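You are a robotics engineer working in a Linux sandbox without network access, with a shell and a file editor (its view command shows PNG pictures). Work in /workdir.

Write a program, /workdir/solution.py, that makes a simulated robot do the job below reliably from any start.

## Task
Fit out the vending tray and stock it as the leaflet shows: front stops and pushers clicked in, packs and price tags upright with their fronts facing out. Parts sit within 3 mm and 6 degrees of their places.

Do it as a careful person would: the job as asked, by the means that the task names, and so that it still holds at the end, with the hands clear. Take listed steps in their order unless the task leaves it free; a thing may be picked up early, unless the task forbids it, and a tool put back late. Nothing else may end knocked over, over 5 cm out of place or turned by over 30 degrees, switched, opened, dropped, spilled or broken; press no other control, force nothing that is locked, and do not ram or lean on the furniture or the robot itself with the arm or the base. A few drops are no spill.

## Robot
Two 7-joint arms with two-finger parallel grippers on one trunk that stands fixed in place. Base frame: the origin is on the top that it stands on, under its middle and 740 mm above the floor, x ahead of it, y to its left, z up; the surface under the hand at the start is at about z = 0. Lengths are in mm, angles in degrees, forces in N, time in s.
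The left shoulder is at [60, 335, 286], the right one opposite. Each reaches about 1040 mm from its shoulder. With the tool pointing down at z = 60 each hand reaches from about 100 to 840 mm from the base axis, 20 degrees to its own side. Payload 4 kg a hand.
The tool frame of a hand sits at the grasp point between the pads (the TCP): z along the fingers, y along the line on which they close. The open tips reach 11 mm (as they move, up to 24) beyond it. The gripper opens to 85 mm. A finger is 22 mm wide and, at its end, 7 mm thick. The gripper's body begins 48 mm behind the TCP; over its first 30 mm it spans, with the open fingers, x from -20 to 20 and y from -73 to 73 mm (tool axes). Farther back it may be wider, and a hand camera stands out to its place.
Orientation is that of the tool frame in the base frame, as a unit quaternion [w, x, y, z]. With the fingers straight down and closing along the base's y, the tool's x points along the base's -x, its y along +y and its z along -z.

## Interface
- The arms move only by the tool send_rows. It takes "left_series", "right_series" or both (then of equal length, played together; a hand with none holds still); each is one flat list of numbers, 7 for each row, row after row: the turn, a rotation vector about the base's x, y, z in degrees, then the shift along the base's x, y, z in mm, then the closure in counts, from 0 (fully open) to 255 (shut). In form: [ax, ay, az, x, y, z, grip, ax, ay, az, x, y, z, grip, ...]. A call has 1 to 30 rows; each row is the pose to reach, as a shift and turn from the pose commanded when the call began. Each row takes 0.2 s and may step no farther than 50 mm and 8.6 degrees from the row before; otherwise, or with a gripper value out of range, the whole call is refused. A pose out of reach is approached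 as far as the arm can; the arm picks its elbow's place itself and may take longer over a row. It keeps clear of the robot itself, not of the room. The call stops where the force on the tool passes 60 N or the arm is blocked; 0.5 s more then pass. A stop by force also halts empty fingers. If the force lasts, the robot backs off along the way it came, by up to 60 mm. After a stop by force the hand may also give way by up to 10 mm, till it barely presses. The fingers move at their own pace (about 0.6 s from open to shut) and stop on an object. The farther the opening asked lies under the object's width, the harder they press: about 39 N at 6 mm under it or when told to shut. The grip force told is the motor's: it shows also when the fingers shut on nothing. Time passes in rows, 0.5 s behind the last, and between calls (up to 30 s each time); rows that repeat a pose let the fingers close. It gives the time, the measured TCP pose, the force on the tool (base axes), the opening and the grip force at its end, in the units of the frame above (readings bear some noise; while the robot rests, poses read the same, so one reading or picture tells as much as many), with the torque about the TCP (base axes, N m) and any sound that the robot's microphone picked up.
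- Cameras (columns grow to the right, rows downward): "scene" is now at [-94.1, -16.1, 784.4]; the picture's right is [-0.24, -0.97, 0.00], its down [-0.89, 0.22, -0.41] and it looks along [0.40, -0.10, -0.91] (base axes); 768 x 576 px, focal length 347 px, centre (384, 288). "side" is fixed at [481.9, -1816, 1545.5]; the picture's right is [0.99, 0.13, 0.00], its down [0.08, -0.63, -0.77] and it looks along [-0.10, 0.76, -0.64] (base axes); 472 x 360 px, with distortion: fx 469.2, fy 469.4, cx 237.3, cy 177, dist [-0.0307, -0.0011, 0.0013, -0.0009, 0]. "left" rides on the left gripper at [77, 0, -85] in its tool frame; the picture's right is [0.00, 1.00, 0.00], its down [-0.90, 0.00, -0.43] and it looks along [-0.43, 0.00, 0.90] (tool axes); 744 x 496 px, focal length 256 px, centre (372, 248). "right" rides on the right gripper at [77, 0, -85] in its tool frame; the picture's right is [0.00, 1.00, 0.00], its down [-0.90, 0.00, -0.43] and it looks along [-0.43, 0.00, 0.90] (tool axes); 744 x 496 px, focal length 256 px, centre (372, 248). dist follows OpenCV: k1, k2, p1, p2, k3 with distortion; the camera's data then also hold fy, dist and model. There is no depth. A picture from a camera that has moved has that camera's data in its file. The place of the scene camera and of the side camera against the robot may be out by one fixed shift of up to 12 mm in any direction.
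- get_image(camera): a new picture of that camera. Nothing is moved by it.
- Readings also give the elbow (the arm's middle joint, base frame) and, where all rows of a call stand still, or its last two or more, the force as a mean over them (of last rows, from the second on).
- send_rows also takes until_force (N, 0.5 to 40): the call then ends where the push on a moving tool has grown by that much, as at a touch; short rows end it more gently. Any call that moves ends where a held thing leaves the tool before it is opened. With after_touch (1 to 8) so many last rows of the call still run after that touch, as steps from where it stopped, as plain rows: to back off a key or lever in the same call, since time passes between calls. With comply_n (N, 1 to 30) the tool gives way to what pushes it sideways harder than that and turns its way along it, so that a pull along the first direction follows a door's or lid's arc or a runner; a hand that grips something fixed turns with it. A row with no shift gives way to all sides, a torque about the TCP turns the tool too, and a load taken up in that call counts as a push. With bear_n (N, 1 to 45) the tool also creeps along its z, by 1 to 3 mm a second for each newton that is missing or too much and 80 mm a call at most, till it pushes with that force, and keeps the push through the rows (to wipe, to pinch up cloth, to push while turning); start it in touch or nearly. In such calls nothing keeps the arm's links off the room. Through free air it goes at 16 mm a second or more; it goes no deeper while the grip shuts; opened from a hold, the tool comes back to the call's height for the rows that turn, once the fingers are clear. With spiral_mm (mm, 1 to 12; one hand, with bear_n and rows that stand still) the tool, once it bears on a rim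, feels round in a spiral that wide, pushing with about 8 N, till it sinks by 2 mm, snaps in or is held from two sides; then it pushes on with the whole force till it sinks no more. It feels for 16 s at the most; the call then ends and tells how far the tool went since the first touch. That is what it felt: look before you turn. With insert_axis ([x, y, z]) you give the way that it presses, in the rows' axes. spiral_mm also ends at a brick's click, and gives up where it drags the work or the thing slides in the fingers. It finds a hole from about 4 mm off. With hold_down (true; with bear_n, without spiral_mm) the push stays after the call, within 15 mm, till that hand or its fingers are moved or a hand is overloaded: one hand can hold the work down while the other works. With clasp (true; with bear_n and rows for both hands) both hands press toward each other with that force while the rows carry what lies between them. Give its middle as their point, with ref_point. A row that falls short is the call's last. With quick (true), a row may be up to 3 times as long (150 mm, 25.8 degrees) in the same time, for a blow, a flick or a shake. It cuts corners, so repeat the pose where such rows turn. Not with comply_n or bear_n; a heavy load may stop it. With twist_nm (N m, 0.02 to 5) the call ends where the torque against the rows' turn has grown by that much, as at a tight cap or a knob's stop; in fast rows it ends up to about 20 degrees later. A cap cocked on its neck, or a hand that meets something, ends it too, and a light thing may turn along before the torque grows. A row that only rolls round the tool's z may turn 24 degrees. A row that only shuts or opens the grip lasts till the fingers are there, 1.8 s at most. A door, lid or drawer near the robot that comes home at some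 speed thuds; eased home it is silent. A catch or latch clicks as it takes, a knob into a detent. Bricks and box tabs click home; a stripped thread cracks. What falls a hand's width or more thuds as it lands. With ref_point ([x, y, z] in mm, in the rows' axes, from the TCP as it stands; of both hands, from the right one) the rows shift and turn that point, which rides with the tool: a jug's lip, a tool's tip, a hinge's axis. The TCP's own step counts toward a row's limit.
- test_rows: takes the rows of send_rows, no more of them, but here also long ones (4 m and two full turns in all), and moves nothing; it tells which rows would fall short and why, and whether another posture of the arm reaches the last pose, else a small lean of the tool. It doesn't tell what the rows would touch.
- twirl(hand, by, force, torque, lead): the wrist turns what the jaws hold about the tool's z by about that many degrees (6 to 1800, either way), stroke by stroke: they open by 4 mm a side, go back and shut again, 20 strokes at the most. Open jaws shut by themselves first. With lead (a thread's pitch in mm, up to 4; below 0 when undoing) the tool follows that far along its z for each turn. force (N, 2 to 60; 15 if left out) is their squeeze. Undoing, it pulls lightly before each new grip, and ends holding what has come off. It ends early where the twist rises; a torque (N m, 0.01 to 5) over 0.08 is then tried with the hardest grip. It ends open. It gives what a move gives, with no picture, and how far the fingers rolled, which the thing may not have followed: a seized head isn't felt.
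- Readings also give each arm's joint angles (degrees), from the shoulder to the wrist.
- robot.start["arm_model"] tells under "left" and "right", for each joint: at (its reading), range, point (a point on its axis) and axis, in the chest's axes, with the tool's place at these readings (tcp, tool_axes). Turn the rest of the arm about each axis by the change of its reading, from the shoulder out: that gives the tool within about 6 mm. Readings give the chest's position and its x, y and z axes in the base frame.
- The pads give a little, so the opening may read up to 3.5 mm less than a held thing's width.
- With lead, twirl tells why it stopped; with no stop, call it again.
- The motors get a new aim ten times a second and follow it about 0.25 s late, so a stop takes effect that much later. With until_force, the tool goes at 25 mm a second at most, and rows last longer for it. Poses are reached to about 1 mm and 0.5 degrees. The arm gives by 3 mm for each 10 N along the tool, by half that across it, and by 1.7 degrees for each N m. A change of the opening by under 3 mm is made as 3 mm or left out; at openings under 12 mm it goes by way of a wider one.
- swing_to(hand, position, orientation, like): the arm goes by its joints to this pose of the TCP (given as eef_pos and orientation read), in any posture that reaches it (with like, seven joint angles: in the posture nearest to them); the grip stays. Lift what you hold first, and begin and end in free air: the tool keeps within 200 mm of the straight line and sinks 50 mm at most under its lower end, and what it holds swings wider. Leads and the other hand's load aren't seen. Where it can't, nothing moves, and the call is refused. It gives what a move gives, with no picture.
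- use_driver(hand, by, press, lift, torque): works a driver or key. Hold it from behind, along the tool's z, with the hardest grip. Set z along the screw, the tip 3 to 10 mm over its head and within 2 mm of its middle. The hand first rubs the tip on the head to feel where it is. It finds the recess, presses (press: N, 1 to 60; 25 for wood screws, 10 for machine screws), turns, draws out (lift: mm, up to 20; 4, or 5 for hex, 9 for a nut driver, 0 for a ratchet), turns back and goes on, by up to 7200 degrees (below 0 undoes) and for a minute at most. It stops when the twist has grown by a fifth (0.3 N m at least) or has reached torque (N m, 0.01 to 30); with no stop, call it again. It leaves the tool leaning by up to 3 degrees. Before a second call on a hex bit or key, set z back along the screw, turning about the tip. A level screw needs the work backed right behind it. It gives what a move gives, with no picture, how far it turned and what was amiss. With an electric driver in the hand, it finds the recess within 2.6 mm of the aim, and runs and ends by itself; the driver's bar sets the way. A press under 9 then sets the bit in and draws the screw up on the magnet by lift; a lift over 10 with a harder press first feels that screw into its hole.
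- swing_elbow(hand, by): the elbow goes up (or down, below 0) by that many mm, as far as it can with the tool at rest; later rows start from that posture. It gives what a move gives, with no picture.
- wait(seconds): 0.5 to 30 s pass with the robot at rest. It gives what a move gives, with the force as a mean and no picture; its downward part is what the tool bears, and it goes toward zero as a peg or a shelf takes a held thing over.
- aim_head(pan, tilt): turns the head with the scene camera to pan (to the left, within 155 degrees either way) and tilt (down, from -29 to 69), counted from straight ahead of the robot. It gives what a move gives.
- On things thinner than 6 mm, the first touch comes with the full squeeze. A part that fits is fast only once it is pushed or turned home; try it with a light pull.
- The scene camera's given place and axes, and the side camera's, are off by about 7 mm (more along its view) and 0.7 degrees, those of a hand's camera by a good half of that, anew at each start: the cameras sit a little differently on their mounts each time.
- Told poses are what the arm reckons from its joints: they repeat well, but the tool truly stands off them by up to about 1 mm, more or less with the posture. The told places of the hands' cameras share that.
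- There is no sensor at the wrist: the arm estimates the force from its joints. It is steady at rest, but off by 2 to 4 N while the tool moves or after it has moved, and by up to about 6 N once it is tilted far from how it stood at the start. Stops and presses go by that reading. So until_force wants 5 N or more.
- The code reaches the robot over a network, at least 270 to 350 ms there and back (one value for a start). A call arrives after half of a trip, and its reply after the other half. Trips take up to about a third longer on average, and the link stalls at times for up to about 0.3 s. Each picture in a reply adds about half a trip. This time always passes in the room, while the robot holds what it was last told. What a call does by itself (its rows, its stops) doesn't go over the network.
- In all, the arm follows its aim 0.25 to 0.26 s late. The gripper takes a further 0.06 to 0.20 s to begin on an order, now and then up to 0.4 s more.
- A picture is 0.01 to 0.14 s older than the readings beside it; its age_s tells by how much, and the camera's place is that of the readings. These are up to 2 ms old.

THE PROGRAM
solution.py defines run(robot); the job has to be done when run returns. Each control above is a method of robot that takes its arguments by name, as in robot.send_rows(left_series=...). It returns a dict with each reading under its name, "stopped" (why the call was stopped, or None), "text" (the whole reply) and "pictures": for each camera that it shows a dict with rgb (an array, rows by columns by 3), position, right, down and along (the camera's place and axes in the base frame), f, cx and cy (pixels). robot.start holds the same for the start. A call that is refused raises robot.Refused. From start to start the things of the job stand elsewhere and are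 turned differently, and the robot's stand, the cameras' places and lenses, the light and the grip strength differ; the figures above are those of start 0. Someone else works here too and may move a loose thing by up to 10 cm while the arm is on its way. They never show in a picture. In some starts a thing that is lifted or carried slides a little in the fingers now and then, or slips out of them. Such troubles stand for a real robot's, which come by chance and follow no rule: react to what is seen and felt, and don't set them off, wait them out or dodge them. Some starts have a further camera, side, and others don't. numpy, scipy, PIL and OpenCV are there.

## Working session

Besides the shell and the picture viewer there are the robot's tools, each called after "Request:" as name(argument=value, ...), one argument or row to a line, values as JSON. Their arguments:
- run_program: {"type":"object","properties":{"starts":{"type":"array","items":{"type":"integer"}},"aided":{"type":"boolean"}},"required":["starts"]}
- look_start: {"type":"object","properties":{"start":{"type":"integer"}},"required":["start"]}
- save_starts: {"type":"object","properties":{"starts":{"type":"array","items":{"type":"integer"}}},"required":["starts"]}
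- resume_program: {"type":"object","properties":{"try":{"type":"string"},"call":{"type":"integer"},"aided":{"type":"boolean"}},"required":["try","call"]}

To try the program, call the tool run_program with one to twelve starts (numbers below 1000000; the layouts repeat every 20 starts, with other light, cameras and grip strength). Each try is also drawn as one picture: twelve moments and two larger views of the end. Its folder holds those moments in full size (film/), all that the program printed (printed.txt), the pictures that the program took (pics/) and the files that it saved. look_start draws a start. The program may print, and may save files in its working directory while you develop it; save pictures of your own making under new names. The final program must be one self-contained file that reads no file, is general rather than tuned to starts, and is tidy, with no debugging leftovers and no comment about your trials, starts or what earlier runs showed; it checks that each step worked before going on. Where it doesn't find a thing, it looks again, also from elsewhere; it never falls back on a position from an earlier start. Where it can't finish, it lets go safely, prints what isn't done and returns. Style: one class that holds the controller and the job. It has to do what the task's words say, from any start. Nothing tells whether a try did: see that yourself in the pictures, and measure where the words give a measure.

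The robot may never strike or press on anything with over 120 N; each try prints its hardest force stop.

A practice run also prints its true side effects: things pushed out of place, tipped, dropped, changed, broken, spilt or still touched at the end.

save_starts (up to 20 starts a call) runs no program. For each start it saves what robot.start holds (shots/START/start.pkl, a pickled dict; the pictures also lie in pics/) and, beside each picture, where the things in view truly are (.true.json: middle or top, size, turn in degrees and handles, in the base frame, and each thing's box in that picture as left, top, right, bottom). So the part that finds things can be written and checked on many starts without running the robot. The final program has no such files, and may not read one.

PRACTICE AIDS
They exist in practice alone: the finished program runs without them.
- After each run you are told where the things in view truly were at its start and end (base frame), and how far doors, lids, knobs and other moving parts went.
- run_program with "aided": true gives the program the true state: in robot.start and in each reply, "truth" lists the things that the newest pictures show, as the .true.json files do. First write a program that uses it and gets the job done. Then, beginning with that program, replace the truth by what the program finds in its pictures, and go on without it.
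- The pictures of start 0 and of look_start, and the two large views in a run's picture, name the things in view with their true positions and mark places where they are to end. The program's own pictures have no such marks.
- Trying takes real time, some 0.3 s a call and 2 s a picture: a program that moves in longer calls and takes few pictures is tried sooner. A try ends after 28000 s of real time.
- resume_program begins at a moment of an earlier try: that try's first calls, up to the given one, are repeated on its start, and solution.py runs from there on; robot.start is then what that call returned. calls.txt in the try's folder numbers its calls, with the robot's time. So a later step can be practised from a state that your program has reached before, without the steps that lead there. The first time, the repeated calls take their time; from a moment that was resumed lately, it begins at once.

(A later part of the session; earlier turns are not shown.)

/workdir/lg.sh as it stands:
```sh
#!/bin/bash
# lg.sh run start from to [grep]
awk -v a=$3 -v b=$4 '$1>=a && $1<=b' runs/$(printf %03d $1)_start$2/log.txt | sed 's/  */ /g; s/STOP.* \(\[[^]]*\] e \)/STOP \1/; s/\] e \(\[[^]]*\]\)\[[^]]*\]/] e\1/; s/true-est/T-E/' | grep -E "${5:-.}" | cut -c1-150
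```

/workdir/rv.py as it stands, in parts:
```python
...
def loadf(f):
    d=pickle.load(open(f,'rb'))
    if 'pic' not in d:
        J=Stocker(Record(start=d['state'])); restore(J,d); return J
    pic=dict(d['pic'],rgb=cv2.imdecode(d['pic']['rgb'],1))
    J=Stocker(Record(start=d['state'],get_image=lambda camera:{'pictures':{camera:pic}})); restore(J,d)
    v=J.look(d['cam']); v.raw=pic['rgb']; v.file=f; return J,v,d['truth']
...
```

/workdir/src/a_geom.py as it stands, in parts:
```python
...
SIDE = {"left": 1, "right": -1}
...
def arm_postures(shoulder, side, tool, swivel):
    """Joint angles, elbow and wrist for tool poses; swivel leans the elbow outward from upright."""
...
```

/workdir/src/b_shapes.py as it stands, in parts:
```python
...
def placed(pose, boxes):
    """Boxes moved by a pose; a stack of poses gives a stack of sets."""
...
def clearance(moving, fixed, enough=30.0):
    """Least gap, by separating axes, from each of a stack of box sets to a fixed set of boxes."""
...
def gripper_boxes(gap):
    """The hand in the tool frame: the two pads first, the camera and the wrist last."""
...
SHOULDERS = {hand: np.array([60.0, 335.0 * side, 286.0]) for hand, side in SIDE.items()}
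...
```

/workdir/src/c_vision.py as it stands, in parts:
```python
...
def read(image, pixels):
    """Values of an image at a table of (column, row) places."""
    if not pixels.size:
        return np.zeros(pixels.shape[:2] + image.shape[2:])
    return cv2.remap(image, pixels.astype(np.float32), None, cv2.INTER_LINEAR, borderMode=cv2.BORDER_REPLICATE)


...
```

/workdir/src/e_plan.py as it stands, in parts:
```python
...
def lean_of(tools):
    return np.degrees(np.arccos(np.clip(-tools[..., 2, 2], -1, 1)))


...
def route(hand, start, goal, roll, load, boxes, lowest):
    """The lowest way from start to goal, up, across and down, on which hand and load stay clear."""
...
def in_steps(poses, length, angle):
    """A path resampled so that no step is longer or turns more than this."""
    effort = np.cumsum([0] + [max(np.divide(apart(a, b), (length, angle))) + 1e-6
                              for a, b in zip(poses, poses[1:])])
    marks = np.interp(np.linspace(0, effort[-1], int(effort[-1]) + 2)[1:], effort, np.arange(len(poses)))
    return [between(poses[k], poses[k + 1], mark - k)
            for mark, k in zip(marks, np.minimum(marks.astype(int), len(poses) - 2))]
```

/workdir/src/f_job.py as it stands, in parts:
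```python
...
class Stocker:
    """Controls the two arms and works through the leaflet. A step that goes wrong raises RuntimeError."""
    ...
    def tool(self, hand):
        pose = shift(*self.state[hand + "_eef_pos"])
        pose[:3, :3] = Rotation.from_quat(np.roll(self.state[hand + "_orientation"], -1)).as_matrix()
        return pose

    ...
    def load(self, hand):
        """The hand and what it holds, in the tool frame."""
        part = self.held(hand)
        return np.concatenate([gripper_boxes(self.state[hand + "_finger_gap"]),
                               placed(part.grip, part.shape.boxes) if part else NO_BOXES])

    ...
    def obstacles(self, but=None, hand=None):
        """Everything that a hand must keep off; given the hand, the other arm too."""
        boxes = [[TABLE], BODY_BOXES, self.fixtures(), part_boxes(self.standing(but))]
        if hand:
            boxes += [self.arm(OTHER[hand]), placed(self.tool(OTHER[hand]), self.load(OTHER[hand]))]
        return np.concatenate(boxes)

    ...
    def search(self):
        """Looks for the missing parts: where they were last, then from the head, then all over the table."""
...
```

```bash
cd /workdir && export OMP_NUM_THREADS=1; python3 - <<'E'
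import pickle,glob
from dev import *
np.set_printoptions(precision=0,suppress=True,linewidth=200)
for f in sorted(glob.glob('runs/009_start6/v*.pkl'))[13:]:
    d=pickle.load(open(f,'rb')); s=d['state']; h=d['cam']
    if h=='scene': continue
    J=Stocker(Record(start=s)); t=J.tool(h)
    print(f[-7:-4],s['clock'],h[0],np.array(s[h+'_joint angles']),arm_postures(SHOULDERS[h],SIDE[h],t,10.)[0],np.array(s[h+'_eef_pos']),round(lean_of(t)))
print()
for r in sorted(glob.glob('runs/009*')):
    A=[]
    for f in sorted(glob.glob(r+'/v*.pkl')):
        s=pickle.load(open(f,'rb'))['state']; A+=[s['left_joint angles'],s['right_joint angles']]
    A=np.array(A); print(r,A.min(0),A.max(0))
s=pickle.load(open(glob.glob('shots/1/start.pkl')[0],'rb'))
print([j['range'] for j in s['arm_model']['left']['joints']] if 'joints' in s['arm_model']['left'] else s['arm_model']['left'])
E
./lg.sh 9 1 496 512
```

```text
014 93.6 l [-14.  31. -43. 120.  32.  41. -50.] [  1.  25. -22. 120.  16.  37. -35.] [396. 227. 105.] 0
015 107.8 l [ 42.  50. -35.  81.  32.  58. -84.] [ 53.  46. -14.  81.  12.  54. -71.] [ 328. -149.   86.] 0
016 119.5 l [ 41.  50. -37.  80.  30.  61. -83.] [ 53.  45. -14.  80.  11.  57. -69.] [ 326. -149.  102.] 1
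017 128.7 l [-20.  59. -83. 115.  64.  72.  91.] [ 12.  28. -21. 116.  15.  39. 137.] [397. 159. 106.] 0
018 140.3 l [ 22.  64. -74.  92.  64.  75.  73.] [ 49.  41. -15.  93.  14.  48. 110.] [327. -90.  85.] 0
019 151.0 l [ 21.  62. -74.  92.  62.  75.  74.] [ 48.  39. -16.  92.  13.  50. 111.] [326. -89. 103.] 0
020 156.0 l [-26.  59. -84. 118.  64.  71.  94.] [  6.  26. -22. 119.  15.  37. 141.] [396. 195. 106.] 0
021 167.6 l [ 11.  61. -76. 105.  64.  71.  72.] [ 41.  35. -17. 106.  15.  42. 113.] [325. -10.  86.] 0
022 175.1 l [ 10.  61. -76. 105.  64.  70.  72.] [ 40.  35. -17. 106.  15.  41. 114.] [326. -10.  87.] 0
023 185.6 l [ 10.  58. -76. 105.  62.  71.  74.] [ 40.  33. -18. 106.  14.  43. 114.] [326. -10. 104.] 0
024 193.1 l [-27.  33. -44. 118.  34.  42. -37.] [-11.  27. -21. 119.  15.  37. -20.] [422. 299. 101.] 0
025 207.6 l [  2.  58. -77. 113.  64.  67.  74.] [ 33.  31. -19. 114.  16.  37. 118.] [332.  50.  86.] 0
026 218.7 l [  1.  56. -78. 112.  61.  68.  76.] [ 32.  29. -20. 113.  14.  40. 119.] [333.  50. 103.] 0
027 230.3 r [ 57.  56. -37.  67.  33.  67.   5.] [ 68.  51. -13.  67.  11.  63.  18.] [222. 248.  97.] 0
028 243.0 r [ 32.  36. -40. 110.  32.  45.   1.] [ 46.  31. -19. 111.  15.  41.  16.] [267.  20. 102.] 0
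029 252.1 r [ 32.  36. -39. 110.  32.  46.   1.] [ 46.  31. -19. 110.  15.  41.  17.] [269.  20. 101.] 0
030 261.4 r [ 32.  36. -39. 109.  31.  46.   2.] [ 46.  31. -19. 109.  14.  42.  17.] [269.  21. 101.] 0
031 270.4 r [ 32.  36. -38. 109.  31.  46.   2.] [ 46.  31. -19. 109.  14.  42.  17.] [271.  21. 100.] 0
032 285.9 r [ 34.  36. -38. 110.  31.  44.   2.] [ 47.  31. -19. 110.  15.  41.  16.] [268.  21.  98.] 0
033 289.7 r [ 53.  52. -37.  83.  37.  67.  15.] [ 66.  47. -14.  83.  18.  61.  29.] [235. 143.  78.] 10
034 299.4 r [ 53.  53. -38.  83.  38.  66.  14.] [ 66.  47. -13.  83.  18.  60.  28.] [237. 144.  68.] 10
035 304.3 r [-73.  45. -80. 118.  15.  52.  79.] [-44.  20. -27. 120. -27.  56. 125.] [ 379. -298.  192.] 33
036 334.1 l [  19.   64.  -82.  104. -114.  -76.  151.] [ 49.  34. -18. 105.  14.  44.  15.] [269. -51. 100.] 0
037 349.8 l [  20.   63.  -80.  105. -114.  -75.  151.] [ 50.  33. -18. 106.  15.  43.  14.] [268. -49.  98.] 1
038 356.2 l [ -75.   59.  -75.  125. -138.  -55.   83.] [-43.  31. -19. 127. -12.  41. -36.] [312. 372.  80.] 25
039 365.0 l [ -73.   60.  -73.  126. -136.  -53.   81.] [-41.  32. -19. 128. -12.  39. -37.] [311. 366.  71.] 25
040 371.0 l [ -32.   94. -135.  121. -111. -105.  175.] [-27.  16. -33. 122. -23.  44. 101.] [381. 202. 188.] 25

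runs/009_start1 [ -91.  -23. -134.   45.   -6.   34. -133.] [ 59.  66.  18. 133.  63.  86. 175.]
runs/009_start13 [-105.  -20. -131.   46.  -13.   24.  -93.] [ 78.  60.   4. 135.  61.  89. 113.]
runs/009_start2 [-128.  -50. -131.   26.  -59.   18. -111.] [ 88.  70.  24. 140.  49.  85. 168.]
runs/009_start4 [ -91.  -52. -122.   33.  -58.   19. -102.] [ 92.  68.  26. 131.  46.  88. 156.]
runs/009_start5 [-103.   -0. -132.   55.  -26.   36.  -86.] [ 99.  64.  35. 122.  64.  92. 120.]
runs/009_start6 [ -92.  -23. -135.   67. -138. -105.  -84.] [ 57.  94. -12. 126.  64.  85. 175.]
{'at': [-25.66, 17.48, -37.52, 98.57, 11.44, 67.82, 165.08], 'range': [[-175.0, 175.0], [-126.0, 126.0], [-175.0, 175.0], [2.0, 145.0], [-175.0, 175.0], [-117.0, 117.0], [-175.0, 175.0]], 'point': [[60.0, 330.0, -128.3], [57.7, 334.8, 0.0], [111.9, 368.0, 200.7], [167.7, 389.2, 402.5], [353.0, 333.3, 325.0], [447.8, 307.9, 284.9], [447.7, 307.9, 117.5]], 'axis': [[0.0, 0.0, -1.0], [-0.433, 0.9014, 0.0], [0.2708, 0.1301, 0.9538], [0.1802, 0.9665, -0.183], [0.8947, -0.2383, -0.3778], [0.2577, 0.9662, 0.0008], [-0.0001, 0.0008, -1.0]], 'slides': [False, False, False, False, False, False, False], 'tcp': [447.7, 308.0, -24.6], 'tool_axes': [[-1.0, 0.0002, 0.0001], [0.0002, 1.0, 0.0008], [-0.0001, 0.0008, -1.0]]}
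 496.7 l 3 [329.3 1.1 116. ] e[-0.2 0. -0.1] F [-0.4 -0.3 -2.3] g 12.0 0.0
 496.7 look 52 left call 244
 496.7 tray [0.4 0.2 0. ][ 0. -0. 0.] 
 496.7 OK orange pusher at x 6, y 0 [ 0.4 0.8 -1.1][ 0. -0.5 0.6] T-E [-0.4 -0.7 1.1] yaw -0 tilt 0
 496.7 == fill orange pusher at x 6, y -70 call 244
 496.7 plan left 6.1 handed [ 389.9 -341.3 25. ] lean 15 open 54 cpu 0.2
 501.1 l 9 [ 389.7 -341.6 79.1] e[-0.2 -0.3 -0.9] F [-0.5 -1.3 -1.9] g 53.2 0.1
 501.1 look 53 left call 246
 501.1 note red large pack [ 504.4 -381.1 51.5] t0 m0.81(0.97,0.73) sh1.00 L14 T-E [-1.4 0.1 1.5] yaw 1 tilt 0
 501.1 !! pick a pusher is not where it was
 501.1 - recover
 503.5 l 2 [ 390.1 -341.2 79.1] e[ 0.3 0.2 -0.7] F [-0.1 -1.3 -2.2] g 57.2 0.0
 505.2 l 4 [ 389.2 -341.5 129.2] e[-0.9 -0.3 0.1] F [-1.6 -1.1 -2.8] g 57.2 0.0
 506.5 r 2 [ 349.3 -440.3 299.7] e[-0.5 0. -0.4] F [-1.7 2.4 0. ] g 18.8 0.0
 506.5 !! recover no clear way for the left hand
 506.5 - recover
 507.9 l 2 [ 389.4 -341.5 129.1] e[-0.5 -0.2 -0. ] F [-1.4 -1.2 -2.6] g 61.2 0.1
 509.6 l 4 [ 389.4 -341.3 179.7] e[0. 0.2 0.6] F [-1.6 0.1 -2.7] g 61.2 0.0
 510.9 r 2 [ 349.3 -440.3 299.7] e[-0.5 0. -0.4] F [-1.7 2.4 0. ] g 22.8 0.0
```

```bash
cd /workdir && export OMP_NUM_THREADS=1; python3 rv.py 9 1 53; ./lg.sh 9 1 0 80 "note|survey" | tail -22; awk '$1>=299 && $1<=335' runs/009_start6/log.txt | cut -c1-260
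```

```text
 58.4 note red large pack [ 503.2 -381.9 50.3] t1 m0.78(0.93,0.71) sh1.00 L13 T-E [-0.2 0.9 2.7] yaw 1 tilt 0
 58.4 note purple small pack [ 179.5 -234.2 37. ] t0 m0.69(0.86,0.52) sh1.00 L5 T-E [1.5 0.2 0. ] yaw 1 tilt 0
 58.4 note purple small pack [ 285.2 -228.9 37. ] t0 m0.62(0.85,0.39) sh1.00 L1 T-E [0.8 1.9 0. ] yaw 2 tilt 0
 58.4 note teal small pack [ 374.7 -213. 34.9] t2 m0.66(0.84,0.55) sh1.00 L16 T-E [0.3 3. 2.1] yaw 0 tilt 0
 58.4 note teal small pack [ 437.5 -199.1 35.3] t1 m0.65(0.91,0.47) sh1.00 L2 T-E [0.5 1.1 1.7] yaw 2 tilt 0
 58.4 note purple price tag [461.9 -75.3 20. ] t0 m0.78(0.90,0.67) sh0.86 L49 T-E [1.1 0.3 0. ] yaw 0 tilt 0
 58.4 note red price tag [462.4 74.6 20. ] t0 m0.78(0.89,0.67) sh0.85 L35 T-E [0.6 0.4 0. ] yaw 0 tilt 0
 58.4 note teal price tag [461.8 -0.4 20. ] t0 m0.72(0.87,0.57) sh0.82 L45 T-E [1.2 0.4 0. ] yaw 0 tilt 0
 58.4 note orange pusher [ 376.8 -327.6 12.5] t90 m0.86(0.96,0.77) sh1.00 L209 
 58.4 note orange pusher [526.5 345.7 25. ] t0 m0.83(0.95,0.71) sh1.00 L150 T-E [-0.5 0.3 0. ] yaw 0 tilt 0
 58.4 note orange pusher [372.6 377.1 25. ] t0 m0.67(0.73,0.60) sh1.00 L147 T-E [-0.6 -0.1 0. ] yaw 1 tilt 0
 58.4 note white divider [397.2 242.5 24.1] t0 m0.82(0.85,0.79) sh1.00 L0 T-E [-0.2 0.5 -0.1] yaw 0 tilt 0
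 58.4 note white divider [398.6 279.2 24.5] t8 m0.76(0.74,0.87) sh1.00 L0 T-E [-0.6 -2.2 -0.5] yaw 180 tilt 0
 58.4 note white divider [407.5 180.7 20. ] t0 m0.74(0.79,0.68) sh1.00 L0 T-E [ 0.5 0.3 -0. ] yaw 180 tilt 0
 58.4 note white divider [395.5 319.2 24.1] t0 m0.80(0.78,0.81) sh1.00 L0 T-E [-0.5 -0.2 -0.1] yaw 0 tilt 0
 58.4 note blue front stop [282.4 230.5 15. ] t0 m0.69(0.77,0.61) sh1.00 L180 T-E [-0.4 -0.5 -0. ] yaw -0 tilt 0
 58.4 note blue front stop [154.3 184.7 15. ] t0 m0.90(0.97,0.83) sh1.00 L160 T-E [ 0.7 -0.7 0. ] yaw -1 tilt 0
 58.4 note blue front stop [296.2 405.3 15. ] t0 m0.84(0.96,0.72) sh1.00 L99 
 58.4 survey [334.6 -0. ] -0.17 -0.15 [333.3 -0.6] [546. 42.6] {'left': (array([ 1.9, 0.3, -1.9]), array([0.3, 0. , 0.4])), 'right': (array([ 0.5, 2. 
 299.4    r 3   [237.2 143.9  68.4] e [ 0.4 -0.2  0.5][-0.1  0.1 -0.1] F [ 2.4  2.9 -0.2] g 50.0 41.5
 299.4 - hand_over
 299.4 look 34 right call 131
 299.4     note blue front stop [237.2 143.6  47. ] t115 m0.84(0.94,0.76) sh0.98 L156 true-est [-0.2 -0.6  1. ] yaw -179 tilt 116
 299.4   gauge front stop True [-1.  -0.   1.3][ 0.   0.  -0.1] BEFORE true-est [ 0.2 -1.7 -0.1] yaw -179 tilt 116 vs 115
 304.3    r 15   [ 379.  -298.4  192.1] e [-1.  -0.6  0.6][ 0.1 -0.3 -0.1] F [ 2.   3.3 -0.5] g 50.0 42.4
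 304.3 look 35 right call 133
 304.3     note blue front stop [ 379.2 -284.1  176.1] t72 m0.83(0.95,0.71) sh0.98 L159 true-est [-0.2 -0.9  0.9] yaw 1 tilt 73
 304.3   gauge front stop True [0.1 0.1 0. ][ 0.  -0.  -0.1] BEFORE true-est [-0.1 -0.8  1. ] yaw 1 tilt 73 vs 72
 312.1    l 30   [ 373.6 -125.9  198.4] e [-0.4 -0.3 -0.3][-0.4 -0.1  0.3] F [ 1.6 -3.3  0.5] g 18.8 0.1
 314.1    l 6   [ 378.8 -203.5  207.2] e [-0.2  0.2 -0.1][-0.1  0.1  0.3] F [ 0.2 -2.3  1. ] g 18.8 0.0
 315.8    l 3   [ 378.7 -237.3  196.3] e [-0.4 -0.3 -0.5][-0.1 -0.   0.1] F [-0.2 -2.1  2.7] g 18.8 0.1
 318.4    l 9 9  [ 378.3 -261.7  189.1] e [-0.8 -0.8 -0.1][-0.1 -0.   0.1] F [ 1.3 -2.5  3. ] g 18.8 0.0
 319.9    l 2   [ 378.5 -261.4  188.8] e [-0.6 -0.5 -0.4][-0.2 -0.   0.1] F [ 1.5 -2.8  3.1] g 2.8 43.4
 321.4    r 2   [ 379.9 -297.9  191.2] e [ 0.1  0.  -0.4][0.2 0.  0.2] F [ 1.1  3.  -0.6] g 62.0 0.1
 323.1    r 4   [ 379.9 -335.6  250.4] e [-0.   0.1  0.3][ 0.1 -0.  -0.2] F [ 1.1  4.2 -0.2] g 62.0 0.0
 325.1    r 5   [ 349.8 -489.6  299.8] e [-0.2 -0.5 -0.2][0.2 0.1 0.1] F [2.2 3.9 0.5] g 62.0 0.1
 325.1 - seat
 332.0    l 30   [ 296.8 -124.9  109.6] e [-0.2  0.1  0.1][ 0.2  0.2 -0.3] F [ 1.5 -0.9  0.6] g 2.8 43.3
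 334.1    l 6   [268.7 -51.1 100.5] e [ 0.2 -0.8  0. ][ 0.   0.2 -0.3] F [ 0.6 -0.4  0.3] g 2.8 43.4
 334.1 look 36 left call 144
 334.1     note blue front stop [262.9 -51.8  75.5] t0 m0.77(0.85,0.68) sh0.50 L31 true-est [ 1.1 -0.2 -0.5] yaw 1 tilt 1
 334.1   gauge front stop True [ 1.2  0.2 -0.4][-0. -0. -0.] BEFORE true-est [ 0.9 -1.5 -0. ] yaw 1 tilt 1 vs 0
 334.1   tray [-0.5  0.2 -0. ][ 0.   0.  -0.1] 
```

View /workdir/pics/a.png

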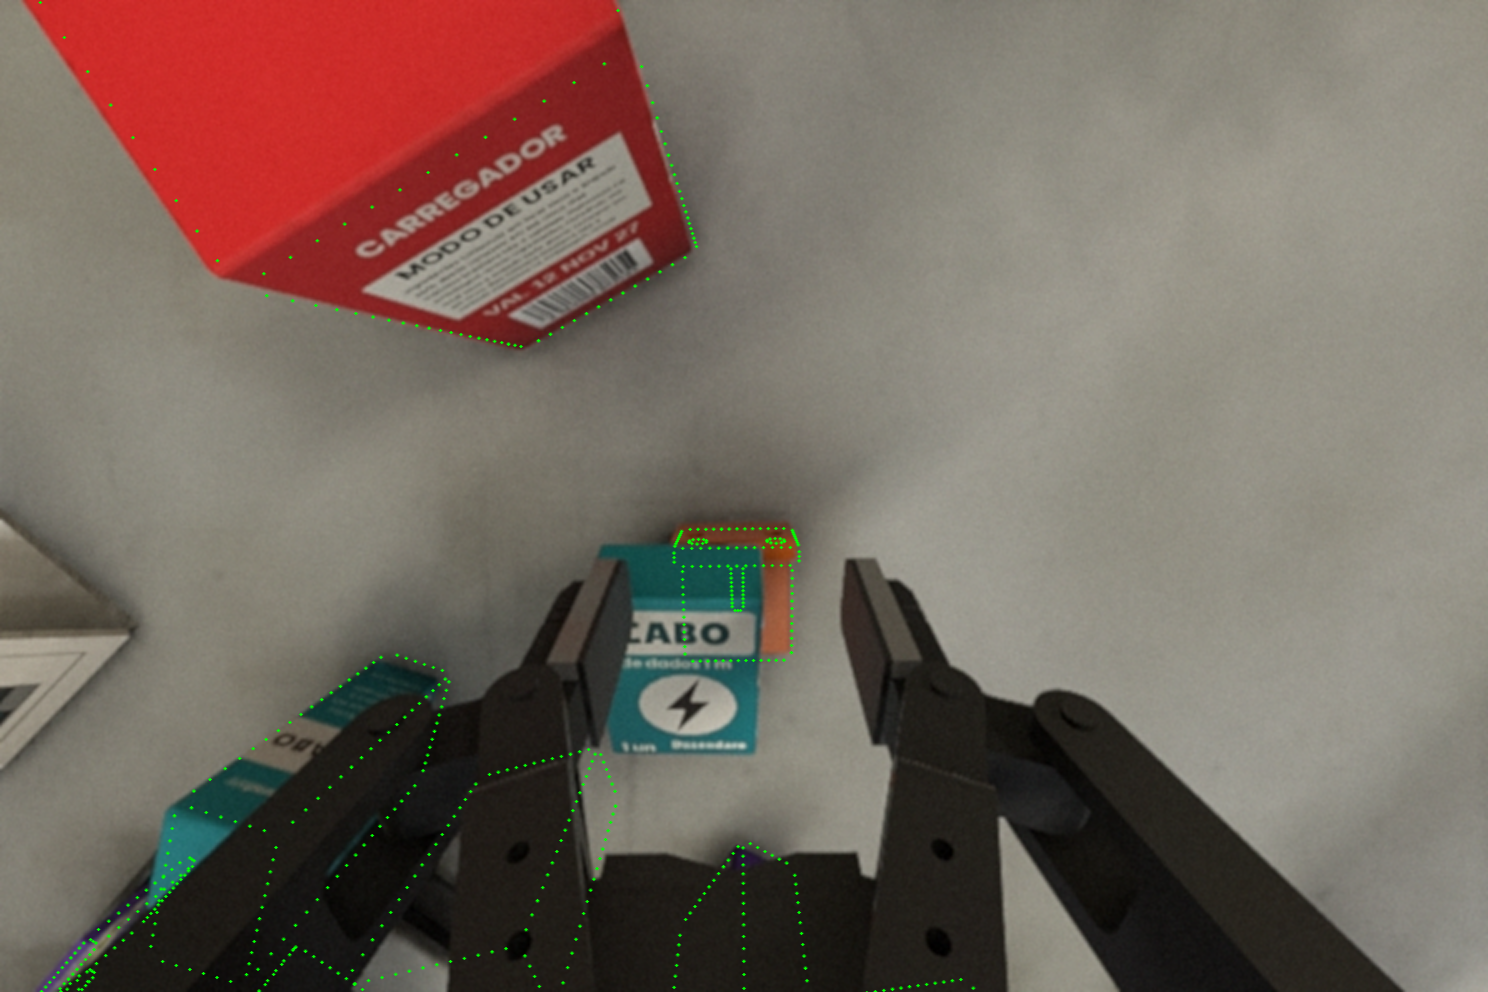

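```bash
cd /workdir && export OMP_NUM_THREADS=1; python3 - <<'E'
from rv import *
import glob
np.set_printoptions(precision=1,suppress=True,linewidth=200)
last=None
for f in sorted(glob.glob('runs/009_start1/v*.pkl'))[:55]:
    d=pickle.load(open(f,'rb'))
    t=[(np.round(t['centre']).tolist(),t['tilt']) for t in d['truth'] if sorted(t['size'])==[25,50,74] and t['centre'][0]>330]
    if t and t!=last: print(f[-7:-4],d['state']['clock'],t); last=t
J=loadf('runs/009_start1/c0244.pkl')
J2,v,t=load(9,1,53)
goal=J2.tool('left'); load_=np.concatenate([J.load('left'),gripper_boxes(54)])
p=route('left',J.tool('left'),goal,J.state['left_joint angles'][6],load_,J.obstacles(hand='left'),0)
st=in_steps([J.tool('left'),*p],42,8.)
for q in p[::2]+[p[-1]]: print(q[:3,3],round(lean_of(q)),clearance(placed(q[None],load_),J.obstacles(hand='left')))
print()
for q in st: print(q[:3,3],round(lean_of(q)),clearance(placed(q[None],load_),J.obstacles(hand='left')))
E
```

```text
001 7.8 [([375.0, -210.0, 37.0], 0), ([438.0, -198.0, 37.0], 0)]
053 501.1 [([382.0, -307.0, 26.0], 68), ([438.0, -198.0, 37.0], 0)]
[329.3   1.1 116. ] 0 [30.]
[333.1 -20.4 113.1] 1 [28.]
[336.9 -41.8 110.3] 2 [27.3]
[340.7 -63.3 107.5] 3 [30.]
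[344.5 -84.7 104.9] 4 [28.9]
[ 348.4 -106.2  102.3] 5 [25.]
[ 352.2 -127.6   99.8] 6 [25.9]
[ 355.9 -149.1   97.4] 7 [25.8]
[ 359.7 -170.5   95. ] 8 [4.4]
[ 363.5 -191.9   92.7] 9 [-2.3]
[ 367.3 -213.3   90.6] 9 [-6.5]
[ 371.  -234.7   88.5] 10 [-6.5]
[ 374.8 -256.1   86.4] 11 [7.1]
[ 378.5 -277.5   84.5] 12 [23.1]
[ 382.3 -298.9   82.6] 13 [24.1]
[ 386.  -320.3   80.8] 14 [6.4]
[ 389.7 -341.6   79.1] 15 [-11.]
[ 389.7 -341.6   79.1] 15 [-11.]

[336.  -36.9 110.9] 2 [26.7]
[342.8 -74.8 106.1] 3 [30.]
[ 349.5 -112.9  101.5] 5 [24.4]
[ 356.3 -150.9   97.2] 7 [23.9]
[ 363.  -189.    93.1] 8 [-1.7]
[ 369.7 -227.1   89.2] 10 [-8.9]
[ 376.4 -265.2   85.6] 12 [15.3]
[ 383.1 -303.4   82.2] 13 [20.3]
[ 389.7 -341.6   79.1] 15 [-11.]
```

```bash
cd /workdir && cat runs/010_start1/printed.txt | cut -c1-220 | head -70; tail -42 runs/010_start1/solution.py
```

```text
The tray is fitted out and stocked.
cpu 51 clock 653.6
    job.places_all = job.places
    if ONLY:
        f = job.fill
        def fill(p):
            if [q is p for q in job.places].index(True) in ONLY and not p.part: f(p)
            elif not p.part: p.part = True
        job.fill = fill
    try: job.work()
    except Exception: _tb.print_exc(); _L(_tb.format_exc())
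    print("cpu", round(_tm.process_time()), "clock", job.state["clock"])
ONLY = None
RESUME = None

def xseat(self, part, place, seatings):
    hand = part.hand; target = seatings[hand][1][part.grasp]; g0 = part.grip.copy()
    self.travel(hand, raised(self.tray @ target @ inverse(part.grip), place.clear))
    view = self.look(hand); tray = self.tray_in(view)
    for mode, dx, dy in [("s",0,0),("s",0,1.6),("s",1.6,0),("s",0,-2.8),("s",-2.8,0),("c",0,1.4),("c",1.4,0),("f",0,-1.4),("f",-1.4,0),("s",2.5,2.5),("f",0,0)]:
        goal = tray @ shift(dx, dy) @ target @ inverse(part.grip); g00 = tray @ target @ inverse(part.grip)
        self.follow(hand, [raised(goal, place.entry + 2)], 10.0); t0 = self.state["clock"]
        if mode == "s":
            self.feel(hand, raised(goal, -3), 7, 2.0); z1 = (self.tool(hand) - g00)[:3, 3]
            if z1[2] > 2.5:
                self.send(hand, [self.aims[hand]] * 2, bear_n=10, spiral_mm=4)
                _L("TEXT", [l for l in self.state["text"].split("\n") if "piral" in l or "ouch" in l or "felt" in l][:3])
                self.aims[hand] = raised(self.tool(hand), -4)
        elif mode == "c":
            z1 = np.zeros(3)
            try: self.send(hand, in_steps([self.aims[hand], raised(goal, -3)], 1.0, 3)[:30], comply_n=4, until_force=14)
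            except Exception as e: _L("ERR", e)
            self.aims[hand] = self.tool(hand)
        else:
            z1 = np.zeros(3); self.feel(hand, raised(goal, -5), 15, 1.5)
        r = (self.tool(hand) - g00)[:3, 3]; ang = turn_between(g00, self.tool(hand)); dt = self.state["clock"] - t0; F = np.array(self.state[hand + "_wrist_force"])
        try: self.follow(hand, [raised(self.tool(hand), place.entry + 4 - r[2])], 10.0)
        except RuntimeError: pass
        self.look(hand); part.pose = self.tool(hand) @ part.grip
        _L("RES", part.shape.name, mode, dx, dy, "touch", z1, "end", r, ang, "F", F, f"{dt:.0f}s", _true(part))
    self.follow(hand, [raised(g00, place.entry + 2)], 10.0); self.feel(hand, raised(g00, -5), 12, 1.5); self.let_go(hand)
    part.place, place.part = place, part
Stocker.seat = xseat
ONLY = [0, 4, 7, 10]
```

```bash
cd /workdir && for s in 1 13; do grep -E "RES|TEXT" runs/010_start$s/log.txt | sed 's/  */ /g; s/true-est/T-E/' | grep -vE "price tag [cf]|divider [cf]" | cut -c1-260 | grep -E "stop|pusher|TEXT" | head -44; echo; done
```

```text
 112.2 TEXT ['the left tool went since the first touch: [1.7, 1.0, -6.3]']
 130.2 TEXT ['the left tool went since the first touch: [2.6, -1.7, -4.5]']
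 139.8 TEXT ['the left tool went since the first touch: [0.5, 1.4, -8.6]']
 151.7 TEXT ['the left tool went since the first touch: [-1.7, 1.1, -8.7]']
 160.8 TEXT ['the left tool went since the first touch: [1.2, 0.9, -7.8]']
 203.8 TEXT ['the left tool went since the first touch: [-2.5, -0.6, -6.7]']
 251.0 RES front stop s 0 0 touch [ 0. -0.2 1.2] end [ 0. -0.2 1.2] [-0.2 -0. 0.2] F [-1.5 0.5 1.6] 3s T-E [ 0.1 0.3 -0.7] yaw 0 tilt 0
 273.1 TEXT ['the right tool went since the first touch: [2.1, -3.8, -4.6]']
 274.6 RES front stop s 0 1.6 touch [-0.3 1.6 6. ] end [ 1.9 -1.9 1.4] [1. 1. 0.9] F [-11.1 9.8 7.5] 20s T-E [1. 0.1 0.5] yaw 0 tilt 1
 296.9 TEXT ['the right tool went since the first touch: [-0.4, -1.2, -4.4]']
 298.4 RES front stop s 1.6 0 touch [2.1 0. 5.5] end [ 2.1 -1. 1.2] [0.3 0.8 1.5] F [-12.5 11. 5.4] 20s T-E [ 0.6 0.1 -0.4] yaw -0 tilt 1
 321.1 TEXT ['the right tool went since the first touch: [-1.7, 1.2, -0.2]']
 322.6 RES front stop s 0 -2.8 touch [ 0.6 -2.4 4.8] end [-0.9 -1.1 1.1] [-0.5 -0.3 0.6] F [ 4.1 -2.5 9.3] 21s T-E [ 0.2 1.3 -0.4] yaw -0 tilt 1
 331.5 TEXT ['the right tool went since the first touch: [1.9, -2.2, -12.7]']
 333.1 RES front stop s -2.8 0 touch [-2.8 0.4 14.4] end [-0.4 -1.6 1.6] [ 0.2 -0. -0.2] F [-0.6 0.7 3.5] 7s T-E [ 0.2 -0.1 -0.2] yaw 0 tilt 1
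 341.1 RES front stop c 0 1.4 touch [0. 0. 0.] end [0.8 1.4 5.8] [-1.2 0.6 0.1] F [-1.9 0.6 1.2] 5s T-E [-0.1 1.1 -0.2] yaw 0 tilt 1
 349.3 RES front stop c 1.4 0 touch [0. 0. 0.] end [1.6 0.7 5.8] [-0.5 0.2 0.1] F [-0.8 0.5 2.1] 5s T-E [-0.1 0.7 -0.2] yaw 0 tilt 1
 356.7 RES front stop f 0 -1.4 touch [0. 0. 0.] end [ 0.1 -0.7 1. ] [-0.2 -0. 0.1] F [-1.7 -1.8 13.9] 4s T-E [0.5 0.5 0.2] yaw 0 tilt 1
 362.4 RES front stop f -1.4 0 touch [0. 0. 0.] end [-0.4 0.6 13.6] [-0.4 0.2 0.1] F [-0.7 0. 0. ] 3s T-E [0.3 0.4 0.2] yaw 0 tilt 1
 373.2 TEXT ['the right tool went since the first touch: [-2.7, -3.1, -5.9]']
 374.7 RES front stop s 2.5 2.5 touch [2.2 1.9 5.8] end [-0.2 -1.3 0.2] [ 0.1 -0.1 -0.1] F [-1.8 -0.5 2.3] 9s T-E [-0.3 1. -0.4] yaw -1 tilt 6
 382.3 RES front stop f 0 0 touch [0. 0. 0.] end [-0.7 -0.7 0.9] [-2.3 -1.1 0.1] F [-1.2 1.5 -3.6] 4s T-E [-0.2 1.6 0.3] yaw 0 tilt 5
 417.8 RES pusher s 0 0 touch [-0.2 0.3 1.2] end [-0.2 0.3 1.2] [-0.2 -0. 0.1] F [-0.8 -1.9 -0.4] 3s T-E [-0.3 0.2 -0.3] yaw 0 tilt 0
 423.4 RES pusher s 0 1.6 touch [0.2 0.7 1.3] end [0.2 0.7 1.3] [ 0.3 -0. -0. ] F [ 0.7 -0.2 -0.6] 3s T-E [-0.5 -0.1 0.1] yaw 0 tilt 0
 444.9 TEXT ['the left tool went since the first touch: [-0.7, 1.1, -4.5]']
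 446.2 RES pusher s 1.6 0 touch [ 1.3 -0.6 5.8] end [0.6 1.2 0.9] [-0. -0.2 0.3] F [-0.8 -1.3 2.1] 20s T-E [-0.5 -0.2 -0.4] yaw -0 tilt 0
 459.8 TEXT ['the left tool went since the first touch: [-3.8, -8.6, -0.6]']
 461.0 RES pusher s 0 -2.8 touch [-0.3 -3.6 5.9] end [ -4.2 -12.3 5.1] [-0.3 -1. -3.7] F [ 2. -0.5 5.6] 12s T-E [-0.2 0.2 -0.3] yaw -0 tilt 0
 482.7 TEXT ['the left tool went since the first touch: [2.0, 1.2, -4.9]']
 484.0 RES pusher s -2.8 0 touch [-2.3 0.4 5.8] end [-0.3 1.8 0.7] [ 0.5 -0.5 -1.3] F [-0.3 -0.1 4.1] 20s T-E [ 0.1 -0.3 0.2] yaw 0 tilt 0
 491.2 RES pusher c 0 1.4 touch [0. 0. 0.] end [0.2 0.3 0.8] [ 0.6 -0.3 0.5] F [-1.6 1.9 8.1] 4s T-E [ 0.2 -0. 0.6] yaw -0 tilt 0
 498.2 RES pusher c 1.4 0 touch [0. 0. 0.] end [ 0.8 -1.4 5.3] [ 1.3 -0.8 1.9] F [-0.2 -1. -1.8] 4s T-E [ 0.1 -0.1 0.4] yaw 0 tilt 1
 504.3 RES pusher f 0 -1.4 touch [0. 0. 0.] end [-0.3 -2.1 5.1] [ 0.3 -0.3 0.2] F [ 0.1 -0.2 -2.4] 3s T-E [0.4 0.3 0.3] yaw -0 tilt 0
 510.5 RES pusher f -1.4 0 touch [0. 0. 0.] end [-1.5 -0.4 5.2] [ 0.1 -0.1 -0.3] F [-0.8 -0.6 -1.9] 3s T-E [-0.4 -0.8 1. ] yaw 0 tilt 1
 520.9 TEXT ['the left tool went since the first touch: [-3.0, 0.4, -4.9]']
 522.2 RES pusher s 2.5 2.5 touch [2.4 2.1 5.6] end [-0.7 2.4 0.6] [-0.5 -0.5 -0.8] F [1.3 1. 1.6] 9s T-E [-0.2 0.3 0.8] yaw -0 tilt 1
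 528.5 RES pusher f 0 0 touch [0. 0. 0.] end [0.2 0.7 3.7] [ 0.1 0.1 -0.2] F [-1.5 0.8 -0.1] 3s T-E [ 0.1 -0. 0.7] yaw 0 tilt 0
 579.6 TEXT ['the left tool went since the first touch: [-0.3, 3.2, -11.8]']
 590.3 TEXT ['the left tool went since the first touch: [1.1, 0.8, -11.9]']
 631.5 TEXT ['the left tool went since the first touch: [-3.4, -1.5, -12.1]']

 128.8 TEXT ['the left tool went since the first touch: [-0.4, 0.4, -11.8]']
 141.6 TEXT ['the left tool went since the first touch: [0.0, 4.7, -14.1]']
 150.4 TEXT ['the left tool went since the first touch: [0.4, 0.2, -12.4]']
 191.0 TEXT ['the left tool went since the first touch: [-2.7, -1.3, -13.3]']
 237.6 RES front stop s 0 0 touch [-0.1 -0.3 1.3] end [-0.1 -0.3 1.3] [-0. -0. 0.4] F [0.5 1.1 1.2] 4s T-E [-0.2 0.8 -0.4] yaw 1 tilt 0
 253.5 TEXT ['the right tool went since the first touch: [0.9, -2.0, -4.6]']
 255.0 RES front stop s 0 1.6 touch [0.3 1.7 5.9] end [1.5 0.2 1.4] [-0.1 0.9 1.1] F [ 1. -0.4 1.8] 14s T-E [-0.3 0.1 0.2] yaw -0 tilt 1
 277.1 TEXT ['the right tool went since the first touch: [-1.7, -2.6, -3.3]']
 278.6 RES front stop s 1.6 0 touch [1.1 0.1 4.2] end [-0.2 -2.2 1. ] [ 1.2 -0.2 -1. ] F [4.6 9.7 4.2] 20s T-E [-0.5 0.8 0.9] yaw -0 tilt 1
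 285.2 RES front stop s 0 -2.8 touch [-0.5 -1.6 1.4] end [-0.5 -1.6 1.4] [-0. -0.2 -0.1] F [0.7 0.9 2.9] 3s T-E [-0.9 0.7 -0.1] yaw 0 tilt 1
 293.9 TEXT ['the right tool went since the first touch: [1.4, -2.3, -8.2]']
 295.4 RES front stop s -2.8 0 touch [-2.7 -0.5 14.2] end [-1.3 -2.5 5.8] [-0.7 0.3 -0.1] F [ 1. -0.8 0.6] 7s T-E [-0.2 0.4 0.9] yaw 0 tilt 0
 303.3 RES front stop c 0 1.4 touch [0. 0. 0.] end [1. 2.3 6. ] [ 0.1 -0.1 -0.1] F [-0.9 -0.8 0.5] 5s T-E [-1. 1.3 0.4] yaw 0 tilt 1
 311.6 RES front stop c 1.4 0 touch [0. 0. 0.] end [1.3 0.5 5.8] [-0.2 -0. 0.1] F [ 0. -0.5 0.9] 5s T-E [ 0. 0.7 -0.3] yaw 0 tilt 1
 319.2 RES front stop f 0 -1.4 touch [0. 0. 0.] end [ 0.1 -1. 1.2] [-0.1 -0.1 -0.1] F [ 0.7 -0.6 1.9] 5s T-E [ 0.1 0.9 -0.1] yaw 0 tilt 1
 324.8 RES front stop f -1.4 0 touch [0. 0. 0.] end [-1.5 0.2 13.9] [-0.5 -0. 0.1] F [-0.4 -2.7 2.1] 3s T-E [-0.8 0.2 0.4] yaw -0 tilt 1
 341.7 TEXT ['the right tool went since the first touch: [-1.4, -3.3, -4.7]']
 343.2 RES front stop s 2.5 2.5 touch [2.5 2.7 6. ] end [ 1.2 -0.4 1.3] [-0.3 0.9 0.8] F [-0.2 -0.7 -0.2] 15s T-E [-0.4 1.1 0.4] yaw 0 tilt 1
 350.1 RES front stop f 0 0 touch [0. 0. 0.] end [ 0.9 -0.5 3.8] [-0.1 -0.1 -0.2] F [-0.3 -0.4 -1.1] 4s T-E [-0.7 1.6 0.6] yaw 0 tilt 0
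 401.7 TEXT ['the left tool went since the first touch: [-4.5, -0.2, -4.6]']
 402.9 RES pusher s 0 0 touch [-0.1 -0.5 4.7] end [-4.4 -0.5 0.2] [-0.1 -1.7 0.8] F [7.4 0.6 6.7] 20s T-E [-0. -1. -0.4] yaw 0 tilt 1
 424.5 TEXT ['the left tool went since the first touch: [0.0, -1.3, -4.6]']
 425.8 RES pusher s 0 1.6 touch [-0.1 0.9 5.3] end [ 0.2 -0.4 1.1] [0.6 0.1 0. ] F [-2.7 5.5 4.7] 20s T-E [-0.2 -0.4 0.2] yaw 0 tilt 0
 437.1 TEXT ['the left tool went since the first touch: [-1.8, 0.0, -4.9]']
 438.4 RES pusher s 1.6 0 touch [ 1.7 -0. 5.7] end [-0.4 0.3 0.7] [ 0.2 -0.3 -0.1] F [-0.9 -0.9 1.5] 10s T-E [ 0.2 -0.1 0.7] yaw 0 tilt 0
 459.6 TEXT ['the left tool went since the first touch: [-4.2, 4.8, -5.1]']
 460.8 RES pusher s 0 -2.8 touch [ 0.3 -2.5 5.4] end [-4. 2.5 0.2] [-1.6 -1.6 0. ] F [ 5.8 -6.8 5.6] 20s T-E [-0.1 -1.1 0.2] yaw -0 tilt 2
 470.2 TEXT ['the left tool went since the first touch: [1.1, 2.1, -5.0]']
 471.5 RES pusher s -2.8 0 touch [-3.2 -0.6 5.6] end [-2.1 1.4 0.7] [ 0.5 -0.7 0.2] F [-0.7 0.2 2.6] 8s T-E [ 0.2 -0.4 0.1] yaw -0 tilt 1
 478.5 RES pusher c 0 1.4 touch [0. 0. 0.] end [-0.5 1.4 4.6] [ 0.3 -0.2 0.2] F [0.4 0.5 2.2] 4s T-E [ 0.2 -1.3 0.7] yaw -0 tilt 1
 485.4 RES pusher c 1.4 0 touch [0. 0. 0.] end [ 1. -0.1 5.6] [ 0.2 -0.4 0.3] F [-0.9 -0.2 1.1] 4s T-E [-0. -1.2 0.8] yaw -0 tilt 1
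 491.5 RES pusher f 0 -1.4 touch [0. 0. 0.] end [ 0.2 -1.6 5.3] [ 0.2 -0. -0.1] F [-0.9 -0.4 3.2] 3s T-E [-0.1 -1.2 0.3] yaw 0 tilt 1
 497.5 RES pusher f -1.4 0 touch [0. 0. 0.] end [-1.3 -0. 5.5] [ 0.1 -0.2 0. ] F [-1. -0.4 1.7] 3s T-E [-0.4 -0.5 0.7] yaw 0 tilt 1
 508.2 TEXT ['the left tool went since the first touch: [-4.3, 0.5, -4.8]']
 509.4 RES pusher s 2.5 2.5 touch [2.8 2.8 5.5] end [-1.4 3. 0.5] [-0.3 0.1 -0.5] F [-0.4 0. 1.5] 9s T-E [-0. -0.8 1. ] yaw 0 tilt 2
 515.5 RES pusher f 0 0 touch [0. 0. 0.] end [ 0.3 -1.3 5. ] [ 0.3 -0.2 0.2] F [-1.3 -0.4 1.5] 3s T-E [-0.3 -1. 0.9] yaw -0 tilt 1
 557.4 TEXT ['the left tool went since the first touch: [0.1, 0.5, -10.3]']
 567.2 TEXT ['the left tool went since the first touch: [0.0, 0.5, -11.6]']
 576.8 TEXT ['the left tool went since the first touch: [0.9, -0.5, -12.0]']
 617.0 TEXT ['the left tool went since the first touch: [-3.4, -1.6, -12.1]']
```

```bash
cd /workdir && for s in 1 13 2 4 5 6; do echo "start $s"; python3 - <<E
import re
L=open('runs/009_start$s/log.txt').read().split('\n')
name=''
for i,l in enumerate(L):
    if '== fill' in l: name=l.split()[4]
    if '- press' in l:
        out=[]; 
        for m in L[i-1:i]+L[i+1:i+11]:
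            g=re.search(r'\[\s*([-\d.]+)\s+([-\d.]+)\s+([-\d.]+)\s*\] e .* F \[(.*?)\] g ([\d.]+) ([\d.]+)(.*)',m)
            if not g or float(g[5])>8: break
            if not out: z0=float(g[3]); gf=g[6]
            out.append(f"{float(g[3])-z0:.1f}/{float(g[4].split()[2]):.0f}"+('*' if 'snap' in g[7] else '')+('S' if 'STOP' in m and out else ''))
        print('  ',name,'grip',gf,' '.join(out))
E
done
```

```text
start 1
   front grip 38.0 0.0/1 -0.1/10 -1.3/20* -1.3/1
   front grip 37.2 0.0/2 -0.2/13 -1.4/20* -1.3/1
   front grip 38.0 0.0/-0 -0.2/10 -0.4/18 -1.2/25* -1.2/-0
   pusher grip 39.4 0.0/-2 -0.2/9 -0.6/20 -1.4/23* -1.3/-3
   pusher grip 38.3 0.0/-2 -0.2/8 -0.3/16 -0.8/26 -1.4/30* -1.3/-2
start 13
   front grip 45.6 0.0/1 -0.2/12 -1.5/20* -1.4/1
   front grip 45.3 0.0/-0 -0.2/12 -0.3/20 -1.2/26* -1.1/-0
   front grip 45.5 0.0/2 -0.2/16 -1.2/21* -1.2/1
   pusher grip 46.6 0.0/1 -0.2/12 -1.3/19* -1.3/0
   pusher grip 46.7 0.0/2 -0.2/11 -0.5/21 -1.4/25* -1.3/1
   pusher grip 46.6 0.0/2 -0.2/10 -0.4/19 -1.0/26* -0.9/-0
start 2
   front grip 35.4 0.0/1 -0.2/13 -0.5/22 -1.4/24* -1.3/1
   front grip 35.7 0.0/2 -1.1/16* -1.1/2
   front grip 36.1 0.0/3 -0.1/11 -0.4/20 -1.3/28* -1.2/3
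   pusher grip 37.2 0.0/3 -0.1/12 -0.3/23 -0.4/26 -1.4/36* -1.3/2
   pusher grip 37.4 0.0/3 -0.2/11 -0.5/21 -1.0/27* -0.9/2
   pusher grip 37.1 0.0/4 -0.6/10 -0.8/19 -2.3/26* -2.2/3
start 4
   front grip 35.9 0.0/1 -0.5/12 -1.1/22* -1.0/1
   front grip 35.9 0.0/0 -0.2/12 -0.5/22 -1.4/26* -1.3/1
   front grip 35.3 0.0/1 -0.2/10 -1.1/20* -1.0/1
   pusher grip 37.3 0.0/0 -0.2/13 -0.4/20 -0.9/27 -1.4/35* -1.3/0
   pusher grip 36.8 0.0/1 -0.2/13 -1.0/22* -1.0/2
start 5
   front grip 44.3 0.0/2 -0.3/12 -1.3/19* -1.3/2
   front grip 44.2 0.0/2 0.0/12 -0.1/21 -0.2/30 -0.3/35 -0.4/40 -0.5/46 -3.7/44 -7.3/46 -11.8/4*S
start 6
   front grip 43.7 0.0/2 -0.3/12 -1.4/22* -1.3/4
   front grip 43.9 0.0/1 -0.4/11 -1.4/18* -1.3/0
```

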